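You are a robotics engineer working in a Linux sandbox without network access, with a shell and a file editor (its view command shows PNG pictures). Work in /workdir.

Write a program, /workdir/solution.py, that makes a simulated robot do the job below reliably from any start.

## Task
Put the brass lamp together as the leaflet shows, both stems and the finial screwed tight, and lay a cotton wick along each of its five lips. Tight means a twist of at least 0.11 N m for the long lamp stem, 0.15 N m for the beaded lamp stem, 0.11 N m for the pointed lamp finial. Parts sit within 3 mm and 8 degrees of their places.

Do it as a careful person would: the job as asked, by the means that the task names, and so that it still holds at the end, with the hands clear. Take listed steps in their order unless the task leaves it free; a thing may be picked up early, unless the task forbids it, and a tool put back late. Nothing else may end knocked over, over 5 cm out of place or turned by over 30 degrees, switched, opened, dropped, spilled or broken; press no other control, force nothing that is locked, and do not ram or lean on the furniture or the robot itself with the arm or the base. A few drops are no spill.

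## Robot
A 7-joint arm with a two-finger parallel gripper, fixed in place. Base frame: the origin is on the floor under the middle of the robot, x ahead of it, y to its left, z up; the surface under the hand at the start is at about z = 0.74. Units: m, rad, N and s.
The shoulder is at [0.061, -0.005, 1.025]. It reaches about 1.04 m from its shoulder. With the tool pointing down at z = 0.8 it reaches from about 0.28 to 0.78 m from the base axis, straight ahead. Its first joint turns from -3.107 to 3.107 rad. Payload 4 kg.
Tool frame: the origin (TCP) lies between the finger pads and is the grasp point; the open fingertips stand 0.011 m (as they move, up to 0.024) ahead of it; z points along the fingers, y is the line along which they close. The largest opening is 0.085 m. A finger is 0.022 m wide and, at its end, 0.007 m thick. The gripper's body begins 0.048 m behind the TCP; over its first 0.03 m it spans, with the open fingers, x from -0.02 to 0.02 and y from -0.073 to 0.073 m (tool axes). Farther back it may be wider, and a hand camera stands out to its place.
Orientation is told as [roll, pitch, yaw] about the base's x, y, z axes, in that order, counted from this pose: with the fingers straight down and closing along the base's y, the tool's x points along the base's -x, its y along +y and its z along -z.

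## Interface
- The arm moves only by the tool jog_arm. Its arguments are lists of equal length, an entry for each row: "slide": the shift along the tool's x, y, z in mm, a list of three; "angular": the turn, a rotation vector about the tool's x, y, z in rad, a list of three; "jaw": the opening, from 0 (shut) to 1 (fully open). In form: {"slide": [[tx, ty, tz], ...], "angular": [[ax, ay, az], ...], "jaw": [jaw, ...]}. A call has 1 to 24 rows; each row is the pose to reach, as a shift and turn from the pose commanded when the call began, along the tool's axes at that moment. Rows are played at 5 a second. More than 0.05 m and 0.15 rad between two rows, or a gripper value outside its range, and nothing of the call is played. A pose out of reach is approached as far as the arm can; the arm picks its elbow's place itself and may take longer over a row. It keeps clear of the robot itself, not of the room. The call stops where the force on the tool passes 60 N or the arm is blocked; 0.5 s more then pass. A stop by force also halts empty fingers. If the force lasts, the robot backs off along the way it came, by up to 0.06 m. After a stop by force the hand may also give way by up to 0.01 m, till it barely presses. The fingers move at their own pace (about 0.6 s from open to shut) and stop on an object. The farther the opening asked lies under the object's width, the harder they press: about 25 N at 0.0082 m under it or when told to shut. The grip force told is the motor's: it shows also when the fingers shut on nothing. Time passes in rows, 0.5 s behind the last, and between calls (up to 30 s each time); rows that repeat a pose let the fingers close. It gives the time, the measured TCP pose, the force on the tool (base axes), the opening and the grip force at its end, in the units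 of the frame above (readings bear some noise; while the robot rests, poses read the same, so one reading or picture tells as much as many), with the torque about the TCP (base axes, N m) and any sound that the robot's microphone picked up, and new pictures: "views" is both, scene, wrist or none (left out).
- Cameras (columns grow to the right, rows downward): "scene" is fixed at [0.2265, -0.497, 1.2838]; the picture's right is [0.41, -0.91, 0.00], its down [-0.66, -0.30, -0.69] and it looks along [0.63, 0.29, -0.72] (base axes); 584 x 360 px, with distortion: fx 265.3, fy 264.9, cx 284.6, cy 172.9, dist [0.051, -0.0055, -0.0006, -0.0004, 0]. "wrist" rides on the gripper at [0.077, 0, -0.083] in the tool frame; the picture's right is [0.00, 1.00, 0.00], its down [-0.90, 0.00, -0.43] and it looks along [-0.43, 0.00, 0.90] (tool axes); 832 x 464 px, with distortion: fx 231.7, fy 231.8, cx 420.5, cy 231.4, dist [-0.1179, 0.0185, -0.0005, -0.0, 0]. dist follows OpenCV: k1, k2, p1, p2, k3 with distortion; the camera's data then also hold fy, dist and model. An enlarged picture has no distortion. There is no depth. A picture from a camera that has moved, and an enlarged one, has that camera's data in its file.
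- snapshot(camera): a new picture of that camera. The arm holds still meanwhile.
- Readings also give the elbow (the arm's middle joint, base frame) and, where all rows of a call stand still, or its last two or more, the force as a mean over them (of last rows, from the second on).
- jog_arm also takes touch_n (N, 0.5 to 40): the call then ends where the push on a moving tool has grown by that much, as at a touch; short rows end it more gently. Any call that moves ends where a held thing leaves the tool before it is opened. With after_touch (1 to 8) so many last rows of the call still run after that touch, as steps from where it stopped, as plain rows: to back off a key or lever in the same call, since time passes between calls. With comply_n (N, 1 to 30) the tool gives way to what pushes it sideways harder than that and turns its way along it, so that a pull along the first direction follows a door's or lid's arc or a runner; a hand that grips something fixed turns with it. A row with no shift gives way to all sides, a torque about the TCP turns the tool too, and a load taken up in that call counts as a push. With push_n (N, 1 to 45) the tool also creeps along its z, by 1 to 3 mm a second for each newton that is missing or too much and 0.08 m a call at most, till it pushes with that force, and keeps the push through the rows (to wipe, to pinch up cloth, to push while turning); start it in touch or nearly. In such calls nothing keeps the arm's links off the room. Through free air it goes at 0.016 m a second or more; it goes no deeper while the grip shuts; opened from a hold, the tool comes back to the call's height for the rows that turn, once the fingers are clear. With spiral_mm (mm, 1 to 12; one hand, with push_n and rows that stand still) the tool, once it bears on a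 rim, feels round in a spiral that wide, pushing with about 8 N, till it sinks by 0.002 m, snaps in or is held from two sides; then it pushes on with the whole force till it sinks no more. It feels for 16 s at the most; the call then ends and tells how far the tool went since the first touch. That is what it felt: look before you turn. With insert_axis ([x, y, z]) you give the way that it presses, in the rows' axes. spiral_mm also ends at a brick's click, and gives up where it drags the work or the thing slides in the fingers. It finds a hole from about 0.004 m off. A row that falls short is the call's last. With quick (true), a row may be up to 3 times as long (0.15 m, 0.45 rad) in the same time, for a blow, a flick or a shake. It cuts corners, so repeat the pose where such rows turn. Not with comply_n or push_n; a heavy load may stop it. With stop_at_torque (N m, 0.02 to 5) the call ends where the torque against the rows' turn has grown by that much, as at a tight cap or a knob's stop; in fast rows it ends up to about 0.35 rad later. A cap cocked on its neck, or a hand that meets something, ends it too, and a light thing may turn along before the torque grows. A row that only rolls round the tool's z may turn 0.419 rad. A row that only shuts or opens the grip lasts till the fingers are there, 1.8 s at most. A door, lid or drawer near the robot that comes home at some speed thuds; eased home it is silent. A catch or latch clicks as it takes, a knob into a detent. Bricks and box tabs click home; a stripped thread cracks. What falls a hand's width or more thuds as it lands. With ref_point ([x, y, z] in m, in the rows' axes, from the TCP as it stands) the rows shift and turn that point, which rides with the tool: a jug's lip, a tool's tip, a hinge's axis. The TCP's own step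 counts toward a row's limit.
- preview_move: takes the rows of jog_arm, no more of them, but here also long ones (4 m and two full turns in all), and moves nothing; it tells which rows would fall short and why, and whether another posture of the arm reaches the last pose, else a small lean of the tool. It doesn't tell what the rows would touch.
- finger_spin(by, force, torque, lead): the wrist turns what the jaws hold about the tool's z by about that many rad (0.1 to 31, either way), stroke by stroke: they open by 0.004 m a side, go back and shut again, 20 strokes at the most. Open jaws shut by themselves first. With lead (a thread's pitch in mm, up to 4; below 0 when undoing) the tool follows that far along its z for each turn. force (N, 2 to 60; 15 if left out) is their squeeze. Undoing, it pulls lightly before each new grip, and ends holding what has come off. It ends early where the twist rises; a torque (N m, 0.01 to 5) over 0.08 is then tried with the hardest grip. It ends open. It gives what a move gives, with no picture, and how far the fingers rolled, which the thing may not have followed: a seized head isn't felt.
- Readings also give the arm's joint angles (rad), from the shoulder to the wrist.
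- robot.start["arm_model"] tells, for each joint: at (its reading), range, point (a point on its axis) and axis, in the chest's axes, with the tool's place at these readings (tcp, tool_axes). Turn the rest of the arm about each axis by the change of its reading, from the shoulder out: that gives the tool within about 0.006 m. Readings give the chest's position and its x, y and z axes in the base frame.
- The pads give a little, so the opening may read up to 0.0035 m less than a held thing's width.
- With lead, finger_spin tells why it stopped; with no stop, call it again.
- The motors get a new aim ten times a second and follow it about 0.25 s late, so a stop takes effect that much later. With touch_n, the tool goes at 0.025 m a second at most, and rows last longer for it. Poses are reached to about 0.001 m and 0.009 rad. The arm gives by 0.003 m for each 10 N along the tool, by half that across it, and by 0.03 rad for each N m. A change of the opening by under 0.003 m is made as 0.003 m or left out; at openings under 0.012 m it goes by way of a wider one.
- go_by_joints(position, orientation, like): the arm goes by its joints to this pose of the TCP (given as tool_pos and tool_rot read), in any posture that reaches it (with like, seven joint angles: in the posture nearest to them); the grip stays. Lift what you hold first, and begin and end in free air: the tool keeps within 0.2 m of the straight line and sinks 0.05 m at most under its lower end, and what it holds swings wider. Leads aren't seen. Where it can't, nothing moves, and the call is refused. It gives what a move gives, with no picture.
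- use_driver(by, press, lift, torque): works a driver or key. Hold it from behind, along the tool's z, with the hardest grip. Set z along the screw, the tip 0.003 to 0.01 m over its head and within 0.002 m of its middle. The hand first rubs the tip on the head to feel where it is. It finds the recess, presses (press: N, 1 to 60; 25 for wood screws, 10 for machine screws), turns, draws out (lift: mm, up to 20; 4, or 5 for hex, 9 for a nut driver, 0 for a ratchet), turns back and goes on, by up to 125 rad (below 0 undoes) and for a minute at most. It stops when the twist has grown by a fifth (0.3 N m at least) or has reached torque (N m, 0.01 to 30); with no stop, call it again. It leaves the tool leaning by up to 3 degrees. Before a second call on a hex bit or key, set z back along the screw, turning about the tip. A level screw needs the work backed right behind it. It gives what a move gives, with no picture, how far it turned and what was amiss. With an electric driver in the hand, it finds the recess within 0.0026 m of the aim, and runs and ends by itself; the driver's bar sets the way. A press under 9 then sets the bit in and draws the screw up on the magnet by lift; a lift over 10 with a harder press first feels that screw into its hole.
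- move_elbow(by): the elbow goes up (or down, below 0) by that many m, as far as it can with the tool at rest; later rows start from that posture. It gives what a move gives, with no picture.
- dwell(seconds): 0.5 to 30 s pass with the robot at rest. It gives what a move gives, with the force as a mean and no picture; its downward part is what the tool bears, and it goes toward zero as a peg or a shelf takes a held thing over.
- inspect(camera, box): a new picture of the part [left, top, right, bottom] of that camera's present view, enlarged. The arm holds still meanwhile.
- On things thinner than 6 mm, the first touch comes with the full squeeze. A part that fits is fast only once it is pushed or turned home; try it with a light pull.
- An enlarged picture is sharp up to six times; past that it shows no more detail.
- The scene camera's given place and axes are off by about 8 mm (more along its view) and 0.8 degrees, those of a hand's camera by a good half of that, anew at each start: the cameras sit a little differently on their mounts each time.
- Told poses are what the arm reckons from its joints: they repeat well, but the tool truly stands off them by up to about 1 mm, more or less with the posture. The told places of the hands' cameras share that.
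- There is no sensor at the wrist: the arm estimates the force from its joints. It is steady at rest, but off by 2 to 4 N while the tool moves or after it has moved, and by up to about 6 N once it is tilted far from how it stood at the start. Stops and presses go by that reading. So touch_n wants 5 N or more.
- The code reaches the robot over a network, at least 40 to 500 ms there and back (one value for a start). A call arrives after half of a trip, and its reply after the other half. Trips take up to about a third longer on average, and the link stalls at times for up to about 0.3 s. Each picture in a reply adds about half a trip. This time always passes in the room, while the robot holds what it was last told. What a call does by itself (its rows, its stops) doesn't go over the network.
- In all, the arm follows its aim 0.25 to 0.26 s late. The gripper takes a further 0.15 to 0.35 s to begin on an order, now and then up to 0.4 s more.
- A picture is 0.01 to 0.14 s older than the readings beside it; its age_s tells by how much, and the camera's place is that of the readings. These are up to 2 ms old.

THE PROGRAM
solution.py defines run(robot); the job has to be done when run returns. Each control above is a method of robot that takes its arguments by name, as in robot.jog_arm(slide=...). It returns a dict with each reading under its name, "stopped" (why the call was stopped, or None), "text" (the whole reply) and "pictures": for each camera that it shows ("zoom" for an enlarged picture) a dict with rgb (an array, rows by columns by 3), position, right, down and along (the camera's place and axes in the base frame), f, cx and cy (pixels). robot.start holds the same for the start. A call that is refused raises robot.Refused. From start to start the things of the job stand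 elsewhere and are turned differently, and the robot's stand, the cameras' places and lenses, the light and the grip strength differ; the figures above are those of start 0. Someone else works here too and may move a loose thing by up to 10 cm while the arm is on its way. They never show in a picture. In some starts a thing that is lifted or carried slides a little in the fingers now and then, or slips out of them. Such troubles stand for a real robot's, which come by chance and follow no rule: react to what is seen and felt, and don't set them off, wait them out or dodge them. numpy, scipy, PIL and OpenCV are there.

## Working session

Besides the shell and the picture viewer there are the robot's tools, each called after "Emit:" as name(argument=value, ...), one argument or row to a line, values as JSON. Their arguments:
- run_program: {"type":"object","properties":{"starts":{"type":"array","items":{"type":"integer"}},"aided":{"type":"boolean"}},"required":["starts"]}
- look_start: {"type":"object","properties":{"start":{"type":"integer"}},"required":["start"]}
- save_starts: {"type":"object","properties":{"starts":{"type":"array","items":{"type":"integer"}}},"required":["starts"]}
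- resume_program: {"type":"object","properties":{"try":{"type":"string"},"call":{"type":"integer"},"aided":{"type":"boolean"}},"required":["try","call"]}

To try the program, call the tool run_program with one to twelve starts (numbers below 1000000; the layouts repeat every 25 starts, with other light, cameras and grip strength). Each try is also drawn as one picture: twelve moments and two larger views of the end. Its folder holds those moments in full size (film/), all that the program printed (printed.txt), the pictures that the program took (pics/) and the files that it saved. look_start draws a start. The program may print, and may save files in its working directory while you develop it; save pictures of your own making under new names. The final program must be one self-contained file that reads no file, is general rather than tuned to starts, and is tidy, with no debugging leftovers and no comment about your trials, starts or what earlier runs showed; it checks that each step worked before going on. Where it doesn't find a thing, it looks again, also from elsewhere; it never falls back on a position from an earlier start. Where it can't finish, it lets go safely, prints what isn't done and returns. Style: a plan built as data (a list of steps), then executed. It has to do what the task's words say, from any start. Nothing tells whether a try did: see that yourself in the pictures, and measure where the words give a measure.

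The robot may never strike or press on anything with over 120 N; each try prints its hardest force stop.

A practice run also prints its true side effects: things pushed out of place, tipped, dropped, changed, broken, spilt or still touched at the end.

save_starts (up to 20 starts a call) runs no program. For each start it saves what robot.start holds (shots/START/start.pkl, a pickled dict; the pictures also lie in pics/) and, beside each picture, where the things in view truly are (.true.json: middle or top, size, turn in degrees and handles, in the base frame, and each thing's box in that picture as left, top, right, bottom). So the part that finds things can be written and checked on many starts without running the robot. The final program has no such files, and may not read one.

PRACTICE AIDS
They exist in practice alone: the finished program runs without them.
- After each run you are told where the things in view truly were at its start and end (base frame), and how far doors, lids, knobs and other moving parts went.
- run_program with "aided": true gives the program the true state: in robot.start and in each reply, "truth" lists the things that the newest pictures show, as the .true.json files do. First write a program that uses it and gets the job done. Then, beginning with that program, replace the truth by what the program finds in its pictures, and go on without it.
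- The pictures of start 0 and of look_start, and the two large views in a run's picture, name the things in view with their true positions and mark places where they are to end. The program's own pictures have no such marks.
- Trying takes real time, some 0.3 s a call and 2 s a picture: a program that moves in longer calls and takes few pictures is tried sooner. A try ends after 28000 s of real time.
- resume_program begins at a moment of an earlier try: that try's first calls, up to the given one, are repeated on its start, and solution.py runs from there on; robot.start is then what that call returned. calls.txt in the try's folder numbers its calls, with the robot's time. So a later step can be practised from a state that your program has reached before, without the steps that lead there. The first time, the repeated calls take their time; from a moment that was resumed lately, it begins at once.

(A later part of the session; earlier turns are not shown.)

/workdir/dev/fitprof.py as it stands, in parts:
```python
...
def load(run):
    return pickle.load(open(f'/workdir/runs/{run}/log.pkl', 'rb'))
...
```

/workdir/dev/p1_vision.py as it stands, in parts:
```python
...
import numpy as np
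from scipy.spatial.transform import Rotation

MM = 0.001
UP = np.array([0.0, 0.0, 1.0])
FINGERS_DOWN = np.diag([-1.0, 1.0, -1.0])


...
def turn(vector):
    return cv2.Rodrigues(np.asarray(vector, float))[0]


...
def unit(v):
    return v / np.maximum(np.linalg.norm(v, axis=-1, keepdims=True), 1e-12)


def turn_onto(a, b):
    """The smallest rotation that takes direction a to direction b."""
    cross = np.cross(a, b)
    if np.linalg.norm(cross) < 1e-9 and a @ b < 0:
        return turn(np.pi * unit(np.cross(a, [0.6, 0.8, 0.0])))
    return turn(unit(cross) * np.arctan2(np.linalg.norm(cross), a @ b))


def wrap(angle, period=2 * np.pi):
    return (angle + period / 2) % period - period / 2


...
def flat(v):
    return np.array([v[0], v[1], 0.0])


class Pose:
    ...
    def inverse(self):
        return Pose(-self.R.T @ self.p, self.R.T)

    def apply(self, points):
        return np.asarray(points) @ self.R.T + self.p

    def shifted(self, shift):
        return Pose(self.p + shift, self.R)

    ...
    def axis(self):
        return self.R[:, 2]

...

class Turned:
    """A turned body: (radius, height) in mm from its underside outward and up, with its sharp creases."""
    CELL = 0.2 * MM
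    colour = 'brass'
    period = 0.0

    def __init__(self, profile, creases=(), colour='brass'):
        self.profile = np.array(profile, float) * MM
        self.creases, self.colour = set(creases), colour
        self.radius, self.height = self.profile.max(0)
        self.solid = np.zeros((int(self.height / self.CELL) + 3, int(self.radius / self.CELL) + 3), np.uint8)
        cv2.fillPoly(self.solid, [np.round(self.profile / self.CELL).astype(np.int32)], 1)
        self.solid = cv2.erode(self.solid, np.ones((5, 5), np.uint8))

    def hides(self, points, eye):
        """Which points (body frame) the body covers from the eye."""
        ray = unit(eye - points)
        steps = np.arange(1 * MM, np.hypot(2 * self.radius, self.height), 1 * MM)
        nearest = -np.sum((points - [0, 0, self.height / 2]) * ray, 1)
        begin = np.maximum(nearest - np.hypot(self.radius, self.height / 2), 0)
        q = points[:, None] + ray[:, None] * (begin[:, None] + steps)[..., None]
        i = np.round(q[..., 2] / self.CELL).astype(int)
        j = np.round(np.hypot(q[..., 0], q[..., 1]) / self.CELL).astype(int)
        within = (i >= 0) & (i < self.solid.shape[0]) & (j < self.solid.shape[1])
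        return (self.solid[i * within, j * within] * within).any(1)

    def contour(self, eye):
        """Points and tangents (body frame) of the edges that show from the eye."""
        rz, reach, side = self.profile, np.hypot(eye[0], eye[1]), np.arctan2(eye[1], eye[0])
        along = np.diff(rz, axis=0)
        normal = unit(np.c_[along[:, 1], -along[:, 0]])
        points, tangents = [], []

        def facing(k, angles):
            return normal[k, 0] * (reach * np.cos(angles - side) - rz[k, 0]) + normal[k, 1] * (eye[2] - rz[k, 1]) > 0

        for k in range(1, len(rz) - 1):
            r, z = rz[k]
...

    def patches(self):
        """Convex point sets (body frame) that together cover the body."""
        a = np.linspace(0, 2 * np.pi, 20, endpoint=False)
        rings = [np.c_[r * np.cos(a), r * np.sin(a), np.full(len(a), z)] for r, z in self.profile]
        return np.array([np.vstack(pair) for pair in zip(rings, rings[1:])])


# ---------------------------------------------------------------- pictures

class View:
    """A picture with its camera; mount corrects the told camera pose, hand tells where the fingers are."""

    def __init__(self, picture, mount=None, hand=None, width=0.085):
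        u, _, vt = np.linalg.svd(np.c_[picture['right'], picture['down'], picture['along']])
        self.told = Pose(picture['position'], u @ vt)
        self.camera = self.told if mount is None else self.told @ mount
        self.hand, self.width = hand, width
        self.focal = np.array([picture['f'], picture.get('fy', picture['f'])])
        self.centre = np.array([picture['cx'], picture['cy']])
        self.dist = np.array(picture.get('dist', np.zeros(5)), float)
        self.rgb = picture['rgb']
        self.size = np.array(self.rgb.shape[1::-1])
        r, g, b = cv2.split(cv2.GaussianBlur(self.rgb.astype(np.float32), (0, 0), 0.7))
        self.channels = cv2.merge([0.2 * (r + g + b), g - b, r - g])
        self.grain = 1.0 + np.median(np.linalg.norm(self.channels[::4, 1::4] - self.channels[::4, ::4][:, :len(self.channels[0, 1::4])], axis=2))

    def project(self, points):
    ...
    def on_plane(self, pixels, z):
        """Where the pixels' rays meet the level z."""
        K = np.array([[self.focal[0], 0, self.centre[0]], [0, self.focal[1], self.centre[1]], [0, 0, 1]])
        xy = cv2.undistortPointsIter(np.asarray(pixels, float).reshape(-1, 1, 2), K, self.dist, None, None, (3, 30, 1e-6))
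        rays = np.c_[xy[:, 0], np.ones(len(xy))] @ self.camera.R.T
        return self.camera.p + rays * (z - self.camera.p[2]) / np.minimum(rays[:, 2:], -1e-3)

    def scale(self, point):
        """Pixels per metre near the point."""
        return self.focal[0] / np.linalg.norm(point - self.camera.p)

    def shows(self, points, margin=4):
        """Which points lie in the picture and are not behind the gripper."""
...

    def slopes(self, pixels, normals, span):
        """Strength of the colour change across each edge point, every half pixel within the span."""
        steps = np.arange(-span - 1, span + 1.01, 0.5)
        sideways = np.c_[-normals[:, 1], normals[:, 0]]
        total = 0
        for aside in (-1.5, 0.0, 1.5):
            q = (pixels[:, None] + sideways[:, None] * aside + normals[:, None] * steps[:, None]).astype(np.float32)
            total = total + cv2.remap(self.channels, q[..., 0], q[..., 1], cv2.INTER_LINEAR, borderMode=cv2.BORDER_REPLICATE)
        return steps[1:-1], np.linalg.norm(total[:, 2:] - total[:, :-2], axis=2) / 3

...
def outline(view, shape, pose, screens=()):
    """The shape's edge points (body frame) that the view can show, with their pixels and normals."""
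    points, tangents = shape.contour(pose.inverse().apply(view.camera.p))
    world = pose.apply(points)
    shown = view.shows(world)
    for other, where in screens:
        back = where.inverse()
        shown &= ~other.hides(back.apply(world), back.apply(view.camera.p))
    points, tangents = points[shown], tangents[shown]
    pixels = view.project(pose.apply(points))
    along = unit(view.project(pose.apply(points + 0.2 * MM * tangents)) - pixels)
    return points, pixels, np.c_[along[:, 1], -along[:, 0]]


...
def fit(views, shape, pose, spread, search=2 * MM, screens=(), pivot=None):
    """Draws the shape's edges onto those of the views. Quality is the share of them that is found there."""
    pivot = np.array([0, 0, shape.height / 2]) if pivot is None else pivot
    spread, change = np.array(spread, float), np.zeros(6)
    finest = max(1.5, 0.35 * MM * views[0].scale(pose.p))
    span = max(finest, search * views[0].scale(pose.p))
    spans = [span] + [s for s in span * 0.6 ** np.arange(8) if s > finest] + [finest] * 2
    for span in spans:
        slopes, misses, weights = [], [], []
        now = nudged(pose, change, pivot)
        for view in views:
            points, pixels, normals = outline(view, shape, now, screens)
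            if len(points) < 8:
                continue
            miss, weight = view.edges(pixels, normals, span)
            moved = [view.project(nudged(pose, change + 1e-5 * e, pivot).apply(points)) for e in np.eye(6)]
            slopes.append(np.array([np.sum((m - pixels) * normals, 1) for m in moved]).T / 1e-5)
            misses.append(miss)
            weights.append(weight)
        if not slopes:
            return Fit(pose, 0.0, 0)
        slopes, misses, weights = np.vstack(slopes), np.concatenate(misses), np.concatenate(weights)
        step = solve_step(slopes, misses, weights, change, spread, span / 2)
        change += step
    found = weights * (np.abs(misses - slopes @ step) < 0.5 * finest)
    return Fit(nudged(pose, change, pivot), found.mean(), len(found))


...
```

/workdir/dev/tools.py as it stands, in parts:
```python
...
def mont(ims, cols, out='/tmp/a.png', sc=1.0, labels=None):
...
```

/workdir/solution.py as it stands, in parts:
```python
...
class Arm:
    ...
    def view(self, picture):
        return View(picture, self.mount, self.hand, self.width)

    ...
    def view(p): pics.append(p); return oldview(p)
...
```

View /tmp/a.png

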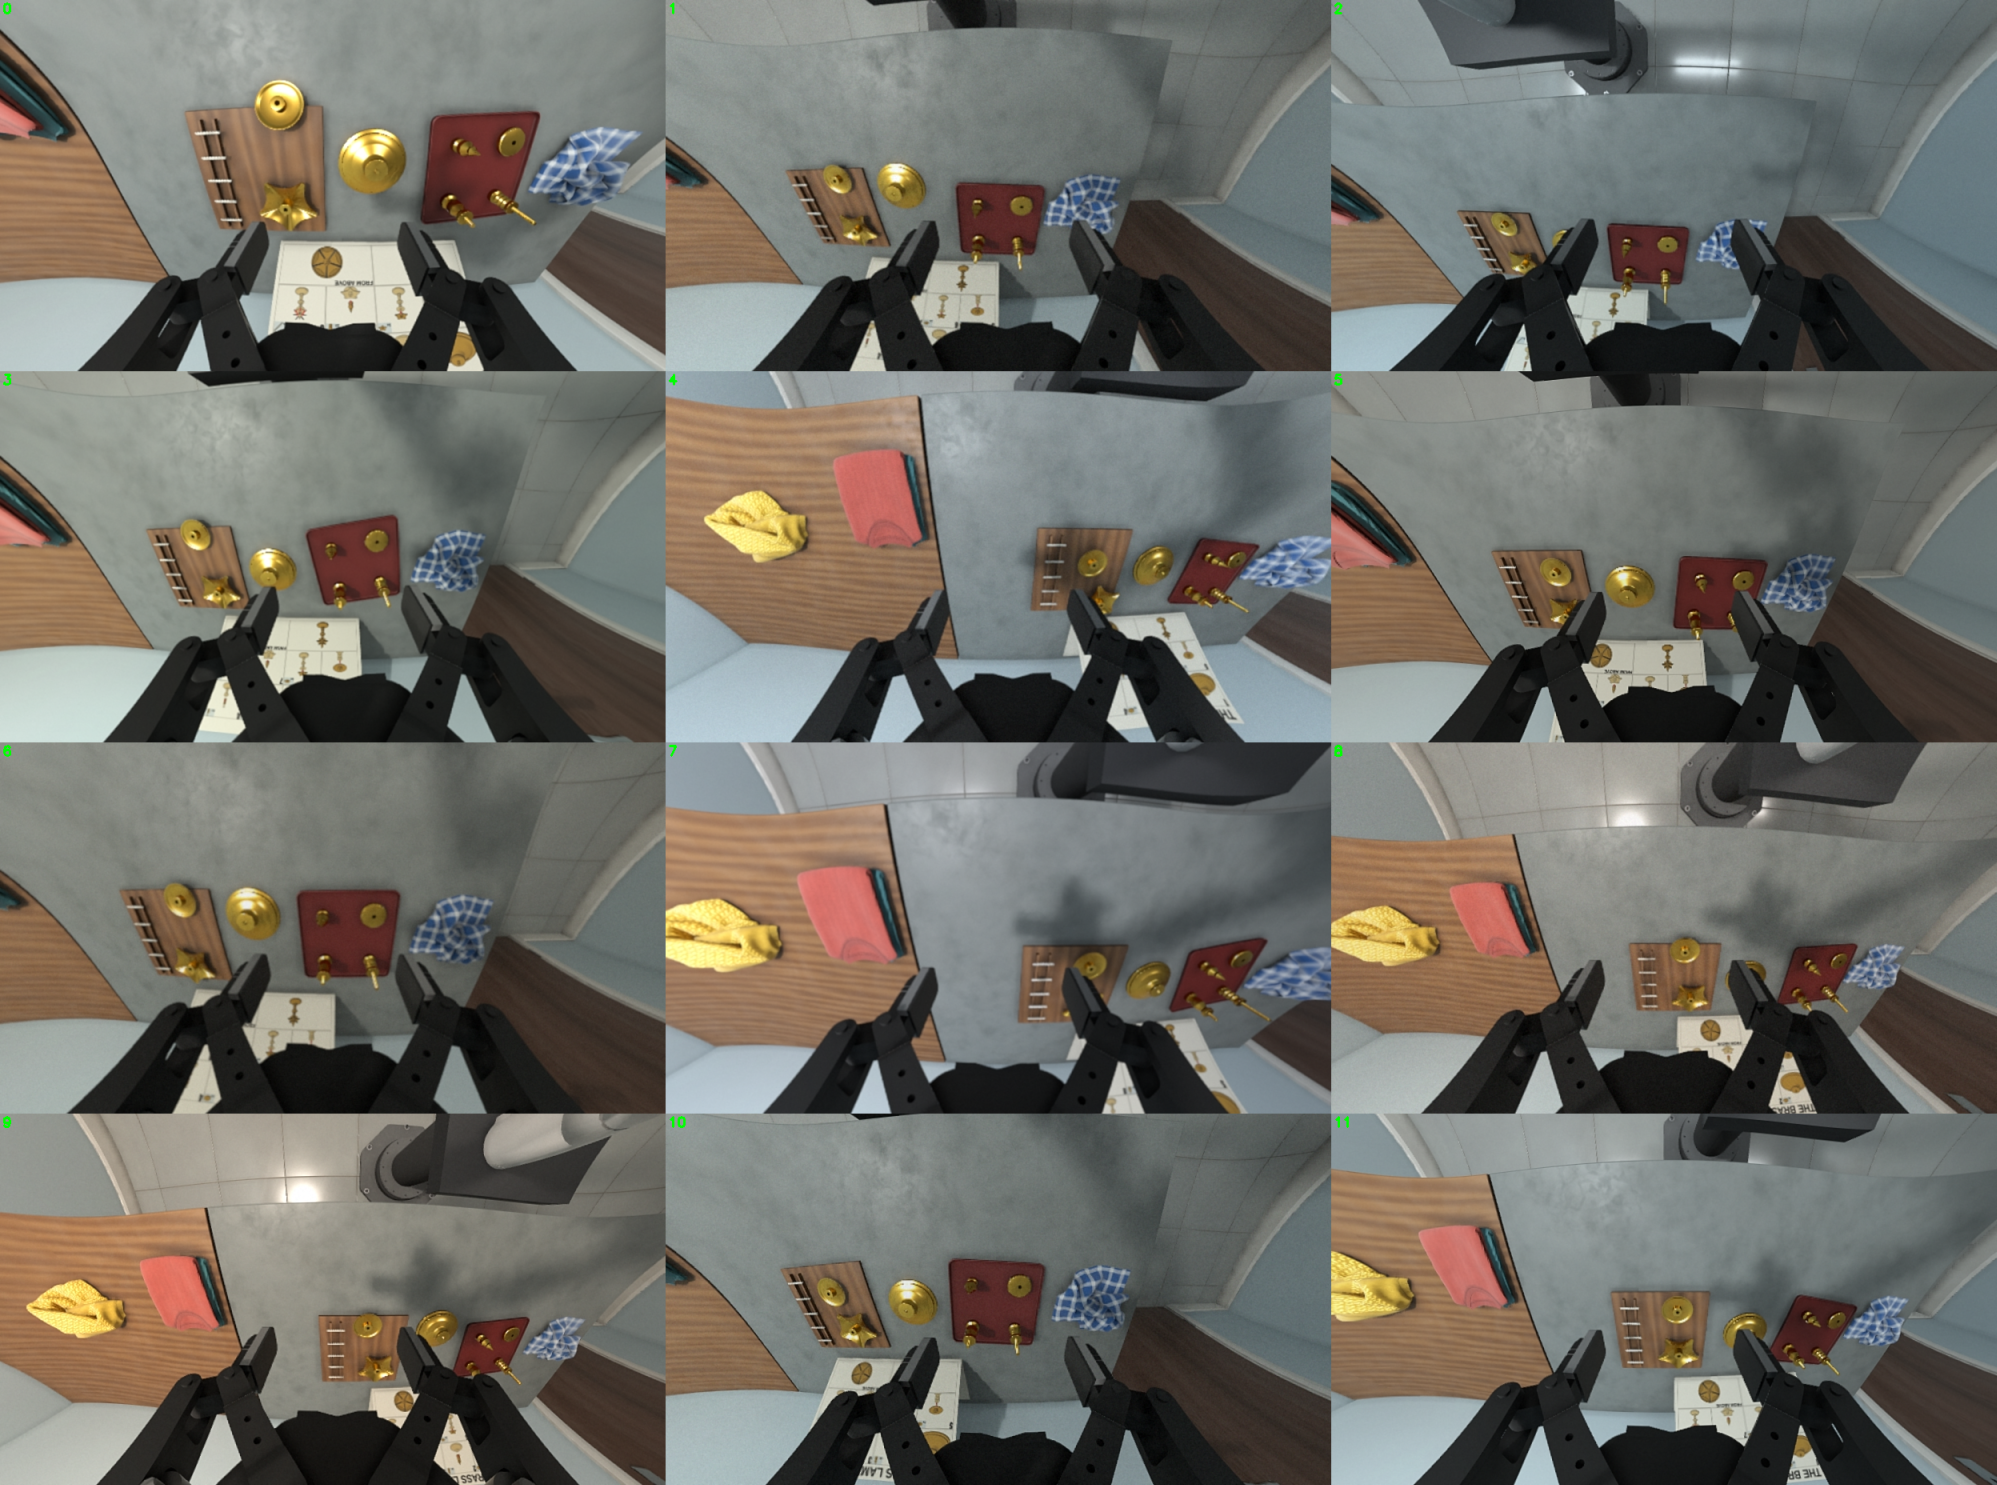

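```bash
cd /workdir; rm /tmp/a.png; python3 - <<'E'
import pickle,cv2,numpy as np,sys,json
sys.path.insert(0,'dev')
from tools import *
import p1_vision as V
ims=[]
for s in range(12):
    st=pickle.load(open(f'shots/{s}/start.pkl','rb'))
    rgb=st['pictures']['wrist']['rgb'].astype(np.float32)
    T=json.load(open(f'shots/{s}/pics/000_wrist.true.json'))['things']+json.load(open(f'shots/{s}/pics/000_scene.true.json'))['things']
    px=rgb[::4,::4].reshape(-1,3); sat=1-px.min(1)/(px.max(1)+1)
    g=px[(sat<0.25)&(px.min(1)>50)]; wb=np.median(g/g[:,1:2],0)
    d={t['name']:t for t in T}
    L=d.get('lamp leaflet'); B=d.get('wick board'); 
    print(s,wb, 'leaf',L and (L['centre'],L['yaw']),'board',B and (B['centre']), 'foot',d['lamp foot']['centre'], 'bowl', d['star oil bowl']['centre'] if 'star oil bowl' in d else None)
    r,gg,b=cv2.split(cv2.GaussianBlur(rgb/wb,(0,0),0.6))
    hue=(gg-b)/(np.maximum(r-b,0)+10); satu=(gg-b)/(gg+10)
    c=V.View(st['pictures']['wrist']).project(np.array(d['lamp foot']['centre'])).astype(int)
    sl=(slice(max(c[1]-80,0),c[1]+80),slice(max(c[0]-200,0),c[0]+200))
    vis=np.stack([np.clip((satu-0.25)/0.3,0,1),np.clip((hue-0.45)/0.25,0,1)*(satu>0.15),0*hue],-1)*255
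    ims.append(vis[sl].astype(np.uint8))
mont(ims,3,sc=1.2,labels=range(12))
E
```

```text
0 [0.957 1.    0.97 ] leaf ([0.865, -0.047, 0.873], -91.0) board [0.605, -0.275, 0.749] foot [0.576, -0.059, 0.765] bowl [0.665, -0.225, 0.761]
1 [0.946 1.    0.978] leaf None board None foot [0.57, -0.108, 0.765] bowl [0.706, -0.274, 0.761]
2 [0.902 1.    1.016] leaf None board None foot [0.642, 0.051, 0.765] bowl [0.715, -0.125, 0.761]
3 [0.952 1.    0.943] leaf None board None foot [0.601, -0.012, 0.765] bowl [0.665, -0.175, 0.761]
4 [0.92  1.    1.021] leaf None board [0.605, -0.075, 0.749] foot [0.586, 0.154, 0.765] bowl [0.697, -0.003, 0.761]
5 [0.957 1.    0.965] leaf None board None foot [0.632, 0.056, 0.765] bowl [0.715, -0.125, 0.761]
6 [0.977 1.    0.941] leaf None board None foot [0.59, -0.109, 0.765] bowl [0.728, -0.306, 0.761]
7 [0.946 1.    1.02 ] leaf None board [0.605, -0.125, 0.749] foot [0.591, 0.101, 0.765] bowl [0.665, -0.075, 0.761]
8 [0.991 1.    0.959] leaf None board None foot [0.65, -0.056, 0.765] bowl [0.715, -0.225, 0.761]
9 [1.014 1.    0.927] leaf None board None foot [0.521, -0.056, 0.765] bowl [0.66, -0.226, 0.761]
10 [0.938 1.    0.98 ] leaf None board None foot [0.584, -0.045, 0.765] bowl [0.661, -0.225, 0.761]
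11 [0.93 1.   1.  ] leaf None board [0.655, -0.225, 0.749] foot [0.653, 0.016, 0.765] bowl [0.715, -0.175, 0.761]
```

View /tmp/a.png

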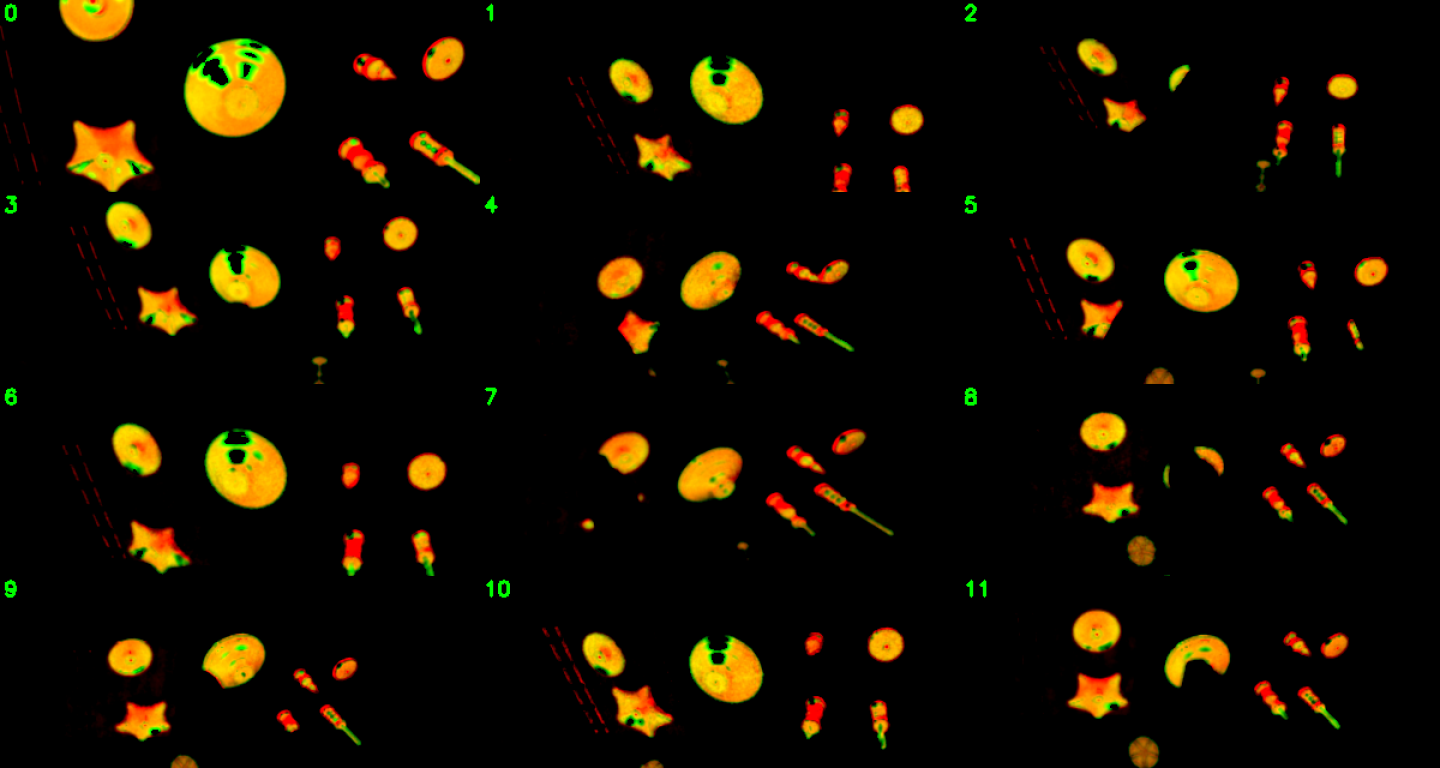

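```bash
cd /workdir; python3 - <<'E'
s=open('dev/p1_vision.py').read()
# shapes
old=s[s.index("class Turned:"):s.index("    def hides(self, points, eye):")]
new='''class Turned:
    """A turned body: (radius, height) in mm from its underside outward and up, with its sharp creases."""
    CELL = 0.2 * MM
    period = 0.0

    def __init__(self, profile, creases=(), colour='brass'):
        self.profile = np.array(profile, float) * MM
        self.creases, self.colour = set(creases), colour
        self.radius, self.height = self.profile.max(0)
        solid = np.zeros((int(self.height / self.CELL) + 3, int(self.radius / self.CELL) + 3), np.uint8)
        cv2.fillPoly(solid, [np.round(self.profile / self.CELL).astype(np.int32)], 1)
        self.solid = cv2.erode(solid, np.ones((5, 5), np.uint8))
        self.middle = UP * self.CELL * np.average(np.arange(len(solid)), weights=solid @ np.arange(solid.shape[1]))
        a = np.linspace(0, 2 * np.pi, 20, endpoint=False)
        rings = [np.c_[r * np.cos(a), r * np.sin(a), np.full(len(a), z)] for r, z in self.profile]
        self.patches = [np.vstack(pair) for pair in zip(rings, rings[1:])]

    def stances(self):
        """The poses in which the body can rest on the plane z = 0, with its middle over the origin."""
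        section = np.vstack([self.profile, self.profile * [-1, 1]])
        hull = ConvexHull(section)
        for (a, b), (out, up, level) in zip(section[hull.simplices], hull.equations):
            share = (self.middle[::2] - a) @ (b - a) / ((b - a) @ (b - a))
            if out > -1e-6 and 0.05 < share < 0.95 and np.linalg.norm(b - a) > 12 * MM:
                R = turn_onto(np.array([out, 0, up]), -UP)
                pose = Pose(-flat(R @ self.middle) - level * UP, R)
                count = 1 if abs(out) < 1e-6 else 24
                yield from (Pose([0, 0, 0], turn(UP * 2 * np.pi * k / count)) @ pose for k in range(count))

'''
s=s.replace(old,new)
old=s[s.index("    def patches(self):"):s.index("# ---------------------------------------------------------------- pictures")]
new='''
class Star:
    """A lipped bowl round a turned hub; its rim is (degrees from a lip, radius, height) in mm, a lip along x."""
    colour = 'brass'
    period = 2 * np.pi / 5

    def __init__(self, rim, hub):
        self.table, self.hub = np.array(rim, float).T * [[np.pi / 180], [MM], [MM]], hub
        self.rim = self.rim_at(np.linspace(0, 2 * np.pi, 240, endpoint=False))
        self.radius, self.height, self.middle = self.table[1].max(), hub.height, hub.middle
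        corners = self.rim[::4]
        self.patches = hub.patches + [np.array([[0, 0, 0], a, b]) for a, b in zip(corners, np.roll(corners, 1, 0))]

    def rim_at(self, angles):
        r, z = (np.interp(np.abs(wrap(angles, self.period)), self.table[0], row) for row in self.table[1:])
        return np.c_[r * np.cos(angles), r * np.sin(angles), z]

    def stances(self):
        for pose in self.hub.stances():
            if abs(pose.axis[2]) > 0.9:
                yield from (Pose([0, 0, 0], turn(UP * self.period * k / 12)) @ pose for k in range(12))

    def hides(self, points, eye):
        rise = eye[2] - points[:, 2]
        share = (self.rim[:, 2].mean() - points[:, 2]) / np.where(np.abs(rise) < 1e-6, 1e-6, rise)
        x, y, _ = (points + (eye - points) * share[:, None]).T
        covered = np.hypot(x, y) < np.hypot(*self.rim_at(np.arctan2(y, x)).T[:2]) + 2 * MM
        return self.hub.hides(points, eye) | (covered & (share > 0) & (share < 1) & ((points[:, 2] < 1 * MM) | (rise < 0)))

    def contour(self, eye):
        points, tangents = self.hub.contour(eye)
        shown, clear = ~self.hides(points, eye), ~self.hub.hides(self.rim, eye)
        along = unit(np.roll(self.rim, -1, 0) - np.roll(self.rim, 1, 0))
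        return np.vstack([points[shown], self.rim[clear]]), np.vstack([tangents[shown], along[clear]])


class Stack:
    """Shapes, each at its pose, that stand as one thing."""
    colour = 'brass'

    def __init__(self, members):
        self.members = list(members)
        self.period = max(shape.period for shape, _ in self.members)
        self.patches = [pose.apply(patch) for shape, pose in self.members for patch in shape.patches]
        self.radius = max(shape.radius for shape, _ in self.members)
        self.height = np.vstack(self.patches)[:, 2].max()
        self.middle = UP * self.height / 2

    def stances(self):
        count = 12 if self.period else 1
        return (Pose([0, 0, 0], turn(UP * self.period * k / count)) for k in range(count))

    def hides(self, points, eye):
        return screened(points, eye, self.members)

    def contour(self, eye):
        points, tangents = [], []
        for k, (shape, pose) in enumerate(self.members):
            p, t = shape.contour(pose.inverse().apply(eye))
            shown = ~screened(pose.apply(p), eye, self.members[:k] + self.members[k + 1:])
            points.append(pose.apply(p[shown]))
            tangents.append(t[shown] @ pose.R.T)
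        return np.vstack(points), np.vstack(tangents)


def screened(points, eye, screens):
    """Which points are covered from the eye by any of the (shape, pose) screens."""
    covered = np.zeros(len(points), bool)
    for shape, pose in screens:
        back = pose.inverse()
        covered |= shape.hides(back.apply(points), back.apply(eye))
    return covered


'''
s=s.replace(old,new)
s=s.replace('''    shown = view.shows(world)
    for other, where in screens:
        back = where.inverse()
        shown &= ~other.hides(back.apply(world), back.apply(view.camera.p))
''','''    shown = view.shows(world) & ~screened(world, view.camera.p, screens)
''')
s=s.replace("from scipy.spatial.transform","from scipy.spatial import ConvexHull\nfrom scipy.spatial.transform")
s=s.replace("pivot = np.array([0, 0, shape.height / 2]) if pivot is None else pivot","pivot = shape.middle if pivot is None else pivot")
s=s.replace('''    def __init__(self, picture, mount=None, hand=None, width=0.085):''','''    def __init__(self, picture, mount=None, hand=None, width=0.085, grey=(1, 1, 1)):''')
s=s.replace('''        r, g, b = cv2.split(cv2.GaussianBlur(self.rgb.astype(np.float32), (0, 0), 0.7))
''','''        self.colours = cv2.GaussianBlur((self.rgb / np.array(grey)).astype(np.float32), (0, 0), 0.7)
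        self.maps = {}
        r, g, b = cv2.split(self.colours)
''')
s=s.replace('''    def slopes(self, pixels, normals, span):''','''    def likeness(self, colour):
        """How much each pixel looks like brass or like a strip of cotton, from 0 to 1."""
        if colour not in self.maps:
            r, g, b = cv2.split(self.colours)
            yellow = (g - b) / (g + 10)
            if colour == 'brass':
                hue = (g - b) / (np.maximum(r - b, 0) + 10)
                glare = 0.6 * (np.minimum(r, g) > 240)
                like = np.maximum.reduce([(yellow - 0.3) / 0.2, (hue - 0.55) / 0.15 * (yellow > 0.15), glare])
            else:
                pale = np.minimum(r, b)
                size = 3 + 2 * int(6 * MM * self.focal[0] / max(self.camera.p[2] - TABLE, 0.1))
                ground = cv2.morphologyEx(pale, cv2.MORPH_OPEN, np.ones((size, size), np.uint8))
                like = np.minimum(((pale - ground) / (pale + 25) - 0.08) / 0.12, (0.4 - np.abs(r - b) / (r + 10)) / 0.15)
            self.maps[colour] = np.clip(like, 0, 1).astype(np.float32)
        return self.maps[colour]

    def slopes(self, pixels, normals, span):''')
s=s.replace("UP = np.array([0.0, 0.0, 1.0])\n","UP = np.array([0.0, 0.0, 1.0])\nTABLE = 0.74\n")
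s+='''

def silhouette(view, shape, pose, zoom, margin):
    """The shape's filled picture at that zoom, and the view's pixel at its corner."""
    polygons = [view.project(pose.apply(patch)) * zoom for patch in shape.patches]
    corner = np.floor(np.vstack(polygons).min(0)) - margin
    size = np.minimum(np.vstack(polygons).max(0) - corner + margin + 2, 900).astype(int)
    mask = np.zeros(size[::-1], np.uint8)
    for polygon in polygons:
        cv2.fillConvexPoly(mask, cv2.convexHull(np.round((polygon - corner) * 16).astype(np.int32)), 1, cv2.LINE_8, 4)
    return mask, corner


def overlap(view, shape, pose, reach):
    """Slides the shape's silhouette over the picture's colours; gives the best score (1 at most) and pose."""
    middle = pose.apply(shape.middle)
    zoom = min(2.0, np.clip(45 / shape.radius, 700, 1800) / view.scale(middle))
    band, slack = (int(np.ceil(d * zoom * view.scale(middle))) for d in (4 * MM, reach))
    inside, corner = silhouette(view, shape, pose, zoom, band)
    around = cv2.dilate(inside, cv2.getStructuringElement(cv2.MORPH_ELLIPSE, (2 * band + 1,) * 2)) - inside
    template = (inside / max(inside.sum(), 1) - around / max(around.sum(), 1)).astype(np.float32)
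    size = tuple(int(n) + 2 * slack for n in inside.shape[::-1])
    region = cv2.warpAffine(view.likeness(shape.colour), np.c_[np.eye(2) * zoom, slack - corner], size, borderValue=0.4)
    _, score, _, best = cv2.minMaxLoc(cv2.matchTemplate(region, template, cv2.TM_CCORR))
    moved = view.on_plane(view.project(middle) + (np.array(best) - slack) / zoom, middle[2])[0]
    return score, pose.shifted(moved - middle)


def blobs(view, colour):
    """Boxes (corner pixels) round the patches of that colour that are of a size with the lamp's parts."""
    mask = (view.likeness(colour) > 0.5).astype(np.uint8)
    if colour == 'brass':
        mask = cv2.morphologyEx(cv2.morphologyEx(mask, cv2.MORPH_CLOSE, np.ones((3, 3))), cv2.MORPH_OPEN, np.ones((3, 3)))
    count, labels = cv2.connectedComponents(mask)
    for label in np.flatnonzero(np.bincount(labels.ravel(), minlength=count)[1:] >= 15) + 1:
        pixels = np.argwhere(labels == label)[:, ::-1]
        points = view.on_plane(pixels[::1 + len(pixels) // 300], TABLE + 15 * MM)
        width, length = sorted(cv2.minAreaRect(points[:, :2].astype(np.float32))[1])
        sized = 15 * MM < width and length < 0.4 if colour == 'brass' else width < 14 * MM and 30 * MM < length < 60 * MM
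        if sized and view.shows(points).mean() > 0.6:
            yield points
'''
open('dev/p1_vision.py','w').write(s)
E
cat > dev/p1b_parts.py <<'E'


# ---------------------------------------------------------------- the lamp

FOOT = Turned([(0, 0), (63.6, 0), (63.7, 5.4), (57.9, 7.3), (56.7, 11.2), (40, 19), (24, 27), (17.5, 35), (19.6, 36.3),
               (19.6, 42), (3.9, 42), (3.9, 48.5), (2.9, 49.6), (0, 49.6)], [9])
LONG_STEM = Turned([(0, 0), (16.9, 0), (16.9, 10.7), (11, 14.4), (14.9, 24), (14.9, 40), (9.8, 55.5), (14.9, 60),
                    (14.9, 67.8), (3.9, 68), (3.9, 90.2), (3, 91.5), (0, 91.5)], [2, 8])
RING = Turned([(4.5, 0), (14, 0), (26.1, 2), (28, 4), (28, 12), (26.1, 14), (12, 16), (4.5, 16), (4.5, 0)], [4, 7])
BEADED_STEM = Turned([(0, 0), (14.9, 0), (14.9, 10.8), (10, 14.5), (13.1, 18.6), (9, 23.5), (13.1, 28.7), (9, 34),
                      (13.1, 38.9), (9, 44), (13.9, 48.8), (13.9, 55.8), (3.9, 56), (3.9, 106.2), (3, 107.5),
                      (0, 107.5)], [2, 11])
DISH = Turned([(4.5, 0), (25, 0), (36, 3), (40.1, 8.9), (34, 5), (11.5, 3), (11.5, 18), (4.5, 18), (4.5, 0)], [6, 7])
BOWL = Star([(0, 62.1, 13.5), (2, 61.9, 13.5), (3, 61.7, 13.7), (4, 60.6, 14.3), (5, 59.3, 15.1), (6, 58.1, 15.9),
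             (8, 55.6, 16.9), (10, 52.9, 16.9), (12, 50.5, 17), (15, 47.5, 17.2), (18, 45.9, 17.2), (22, 44.2, 17.1),
             (26, 42.8, 17.1), (31, 42, 17.2), (36, 41.6, 17.2)],
            Turned([(4.5, 0), (11.5, 0), (11.5, 6), (11.5, 26), (4.5, 26), (4.5, 0)], [3, 4]))
FINIAL = Turned([(0, 0), (12.9, 0), (12.9, 10.8), (8.2, 14.3), (13.4, 22), (13.4, 31), (6.6, 43.9), (8, 48.2),
                 (3.9, 54), (0.9, 66), (0, 66)], [2])
WICK = Turned([(0, 0), (2.6, 0), (2.6, 47), (0, 47)], [], 'cotton')
E
cat > dev/build.py <<'E'
import sys, os
D='/workdir/dev/'
def source(names): return ''.join(open(D+n+'.py').read() for n in names if os.path.exists(D+n+'.py'))
CORE=['p1_vision','p1b_parts','p2_arm','p3_job']
def module():
    import types
    open('/tmp/core.py','w').write(source(CORE)); m=types.ModuleType('V'); exec(compile(source(CORE),'/tmp/core.py','exec'),m.__dict__); return m
if __name__=='__main__':
    open('/workdir/solution.py','w').write(source(CORE+sys.argv[1:])); compile(open('/workdir/solution.py').read(),'s','exec')
E
python3 - <<'E'
import sys; sys.path.insert(0,'/workdir/dev')
from tools import *
import build; V=build.module()
for n in 'FOOT LONG_STEM RING BEADED_STEM DISH BOWL FINIAL WICK'.split():
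    S=getattr(V,n); st=list(S.stances())
    print(n, S.middle*1000, len(st), sorted({(round(np.degrees(p.tilt)), round(p.apply(S.middle)[2]*1000,1)) for p in st}))
E
ls runs/004_start0/pics runs/005_start0/pics | head -70 | tr '\n' ' '
```

```text
FOOT [ 0.     0.    11.926] 49 [(0, np.float64(11.9)), (140, np.float64(35.7)), (156, np.float64(35.5))]
LONG_STEM [ 0.     0.    32.724] 25 [(0, np.float64(32.7)), (92, np.float64(16.1))]
RING [0.    0.    7.947] 2 [(0, np.float64(7.9)), (180, np.float64(8.1))]
BEADED_STEM [ 0.     0.    31.011] 25 [(0, np.float64(31.0)), (91, np.float64(14.4))]
DISH [0.    0.    4.795] 2 [(0, np.float64(4.8)), (180, np.float64(13.2))]
BOWL [ 0.  0. 13.] 24 [(0, np.float64(13.0)), (180, np.float64(13.0))]
FINIAL [ 0.     0.    22.622] 1 [(0, np.float64(22.6))]
WICK [ 0.   0.  23.5] 24 [(90, np.float64(2.6))]
runs/004_start0/pics: 000_scene.json 000_scene.png 000_wrist.json 000_wrist.png 001_wrist.json 001_wrist.png 002_zoom.json 002_zoom.png 003_zoom.json 003_zoom.png 004_zoom.json 004_zoom.png 005_zoom.json 005_zoom.png 006_zoom.json 006_zoom.png 007_zoom.json 007_zoom.png 008_zoom.json 008_zoom.png 010_zoom.json 010_zoom.png 011_zoom.json 011_zoom.png 012_wrist.json 012_wrist.png 013_zoom.json 013_zoom.png 015_wrist.json 015_wrist.png 016_zoom.json 016_zoom.png 017_wrist.json 017_wrist.png 018_zoom.json 018_zoom.png 019_wrist.json 019_wrist.png 021_zoom.json 021_zoom.png 022_wrist.json 022_wrist.png 023_zoom.json 023_zoom.png 024_wrist.json 024_wrist.png 025_zoom.json 025_zoom.png 026_wrist.json 026_wrist.png 028_zoom.json 028_zoom.png 029_wrist.json 029_wrist.png 030_zoom.json 030_zoom.png 031_wrist.json 031_wrist.png 033_zoom.json 033_zoom.png 034_wrist.json 034_wrist.png 035_zoom.json 035_zoom.png 036_wrist.json 036_wrist.png 038_zoom.json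 038_zoom.png 039_wrist.json 
```

```bash
cd /workdir; sed -i 's/0.05 < share < 0.95 and np.linalg.norm(b - a) > 12 \* MM/0 < share < 1 and np.linalg.norm(b - a) > 6 * MM/' dev/p1_vision.py; python3 - <<'E'
import sys,glob,json; sys.path.insert(0,'/workdir/dev')
from tools import *
import build; V=build.module()
ims=[]
for f in sorted(glob.glob('runs/00[345]_start0/pics/*zoom.json')):
    j=json.load(open(f)); j['rgb']=cv2.imread(f.replace('.json','.png'))[:,:,::-1]
    v=V.View(j); p=np.array([[x,-0.353,0.7605] for x in (0.513,0.559,0.605,0.651,0.697)])
    if v.shows(p).any(): print(f, v.shows(p), v.scale(p[2])/1000, j['rgb'].shape); ims.append(j['rgb'])
ims=ims[-1:]+[cv2.imread('runs/004_start0/pics/008_zoom.png')[::-1,::-1,::-1]]
mont(ims,2)
E
```

```text
runs/004_start0/pics/038_zoom.json [ True  True False False False] 1.7031519829057118 (461, 832, 3)
runs/004_start0/pics/040_zoom.json [ True False False False False] 2.0638918287241643 (461, 832, 3)
runs/004_start0/pics/042_zoom.json [False False  True  True  True] 2.3886879280456395 (461, 832, 3)
runs/004_start0/pics/045_zoom.json [False False False  True  True] 2.4022110674916544 (461, 832, 3)
runs/004_start0/pics/047_zoom.json [False False False  True  True] 2.8249423287105517 (461, 832, 3)
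runs/004_start0/pics/050_zoom.json [False False False  True  True] 2.9427535653097276 (461, 832, 3)
runs/005_start0/pics/018_zoom.json [ True  True  True  True  True] 0.9532018892461335 (461, 832, 3)
runs/005_start0/pics/031_zoom.json [False  True  True  True  True] 0.8470253334269074 (461, 832, 3)
runs/005_start0/pics/052_zoom.json [False  True  True  True  True] 1.4167081834247848 (461, 832, 3)
runs/005_start0/pics/057_zoom.json [False  True  True  True  True] 1.5327445380333231 (461, 832, 3)
runs/005_start0/pics/058_zoom.json [False False  True  True  True] 2.718916524002332 (461, 832, 3)
runs/005_start0/pics/061_zoom.json [False False  True  True  True] 2.1049324335109003 (461, 832, 3)
runs/005_start0/pics/062_zoom.json [False False  True  True  True] 4.281734291850994 (461, 832, 3)
```

View /tmp/a.png

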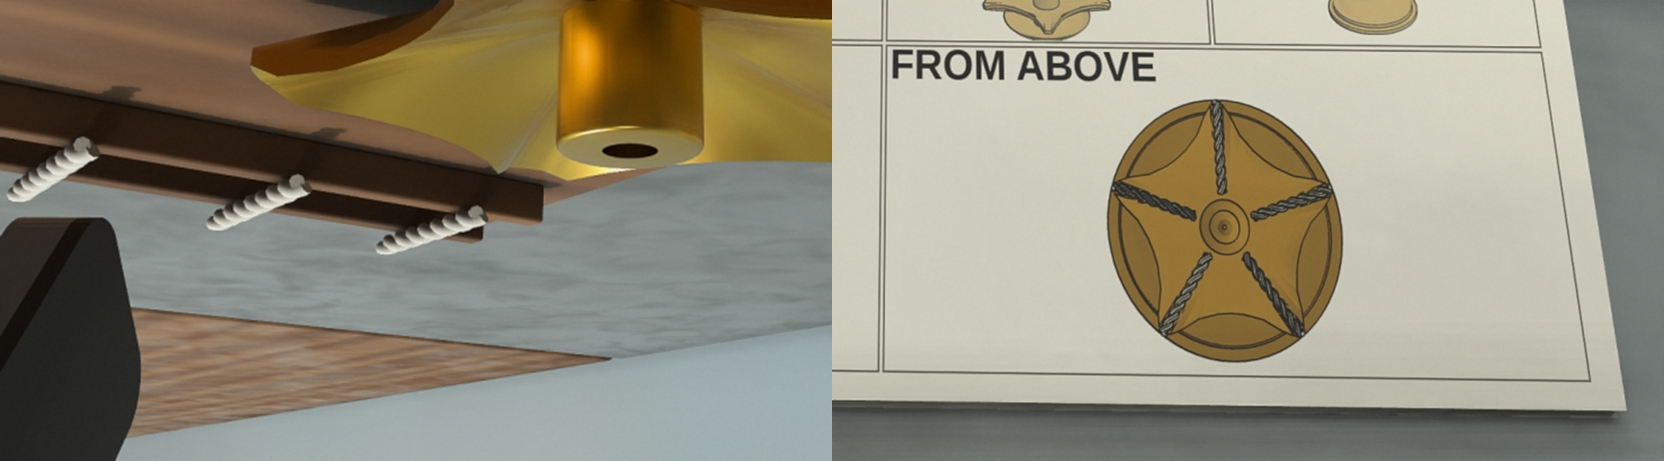

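```bash
cd /workdir; python3 - <<'E'
import cv2,numpy as np
im=cv2.imread('runs/004_start0/pics/008_zoom.png')[::-1,::-1].copy()
from scipy.optimize import least_squares
m=((im[:,:,0].astype(int)<120)).astype(np.uint8); m[:95]=0; m[368:]=0; m[:,:265]=0; m[:,520:]=0
m=cv2.morphologyEx(m,cv2.MORPH_CLOSE,np.ones((5,5)))
c=max(cv2.findContours(m,cv2.RETR_EXTERNAL,cv2.CHAIN_APPROX_NONE)[0],key=len)[:,0].astype(float)
tips=np.array([[1215,101],[1332,187],[1303,337],[1163,334],[1113,185]])-[832,0.]
a=np.radians([-90,-18,54,126,198]); H0=cv2.findHomography(tips,np.c_[62*np.cos(a),62*np.sin(a)])[0]
def ap(h,p): return cv2.perspectiveTransform(np.asarray(p,float).reshape(-1,1,2),np.r_[h,1].reshape(3,3))[:,0]
def res(h):
    t=ap(h,tips); return np.r_[np.linalg.norm(ap(h,c),axis=1)-64.0, 10*ap(h,[[1224.5-832,227.3]])[0], 60*((np.arctan2(t[:,1],t[:,0])-a+np.pi)%(2*np.pi)-np.pi)]
h=least_squares(res,H0.ravel()[:8],x_scale='jac').x
S=np.array([[6,0,420],[0,6,420],[0,0,1.]]); o=cv2.warpPerspective(im,S@np.r_[h,1].reshape(3,3),(840,840),flags=cv2.INTER_CUBIC)
for r in (13.4,16,20,60,62):
    for t in np.arange(0,360,3): cv2.circle(o,(int(420+6*r*np.cos(np.radians(t))),int(420+6*r*np.sin(np.radians(t)))),1,(255,0,0) if r in(16,62) else (0,0,255),-1)
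cv2.imwrite('/tmp/a.png',o)
E
```

```text
(no output)
```

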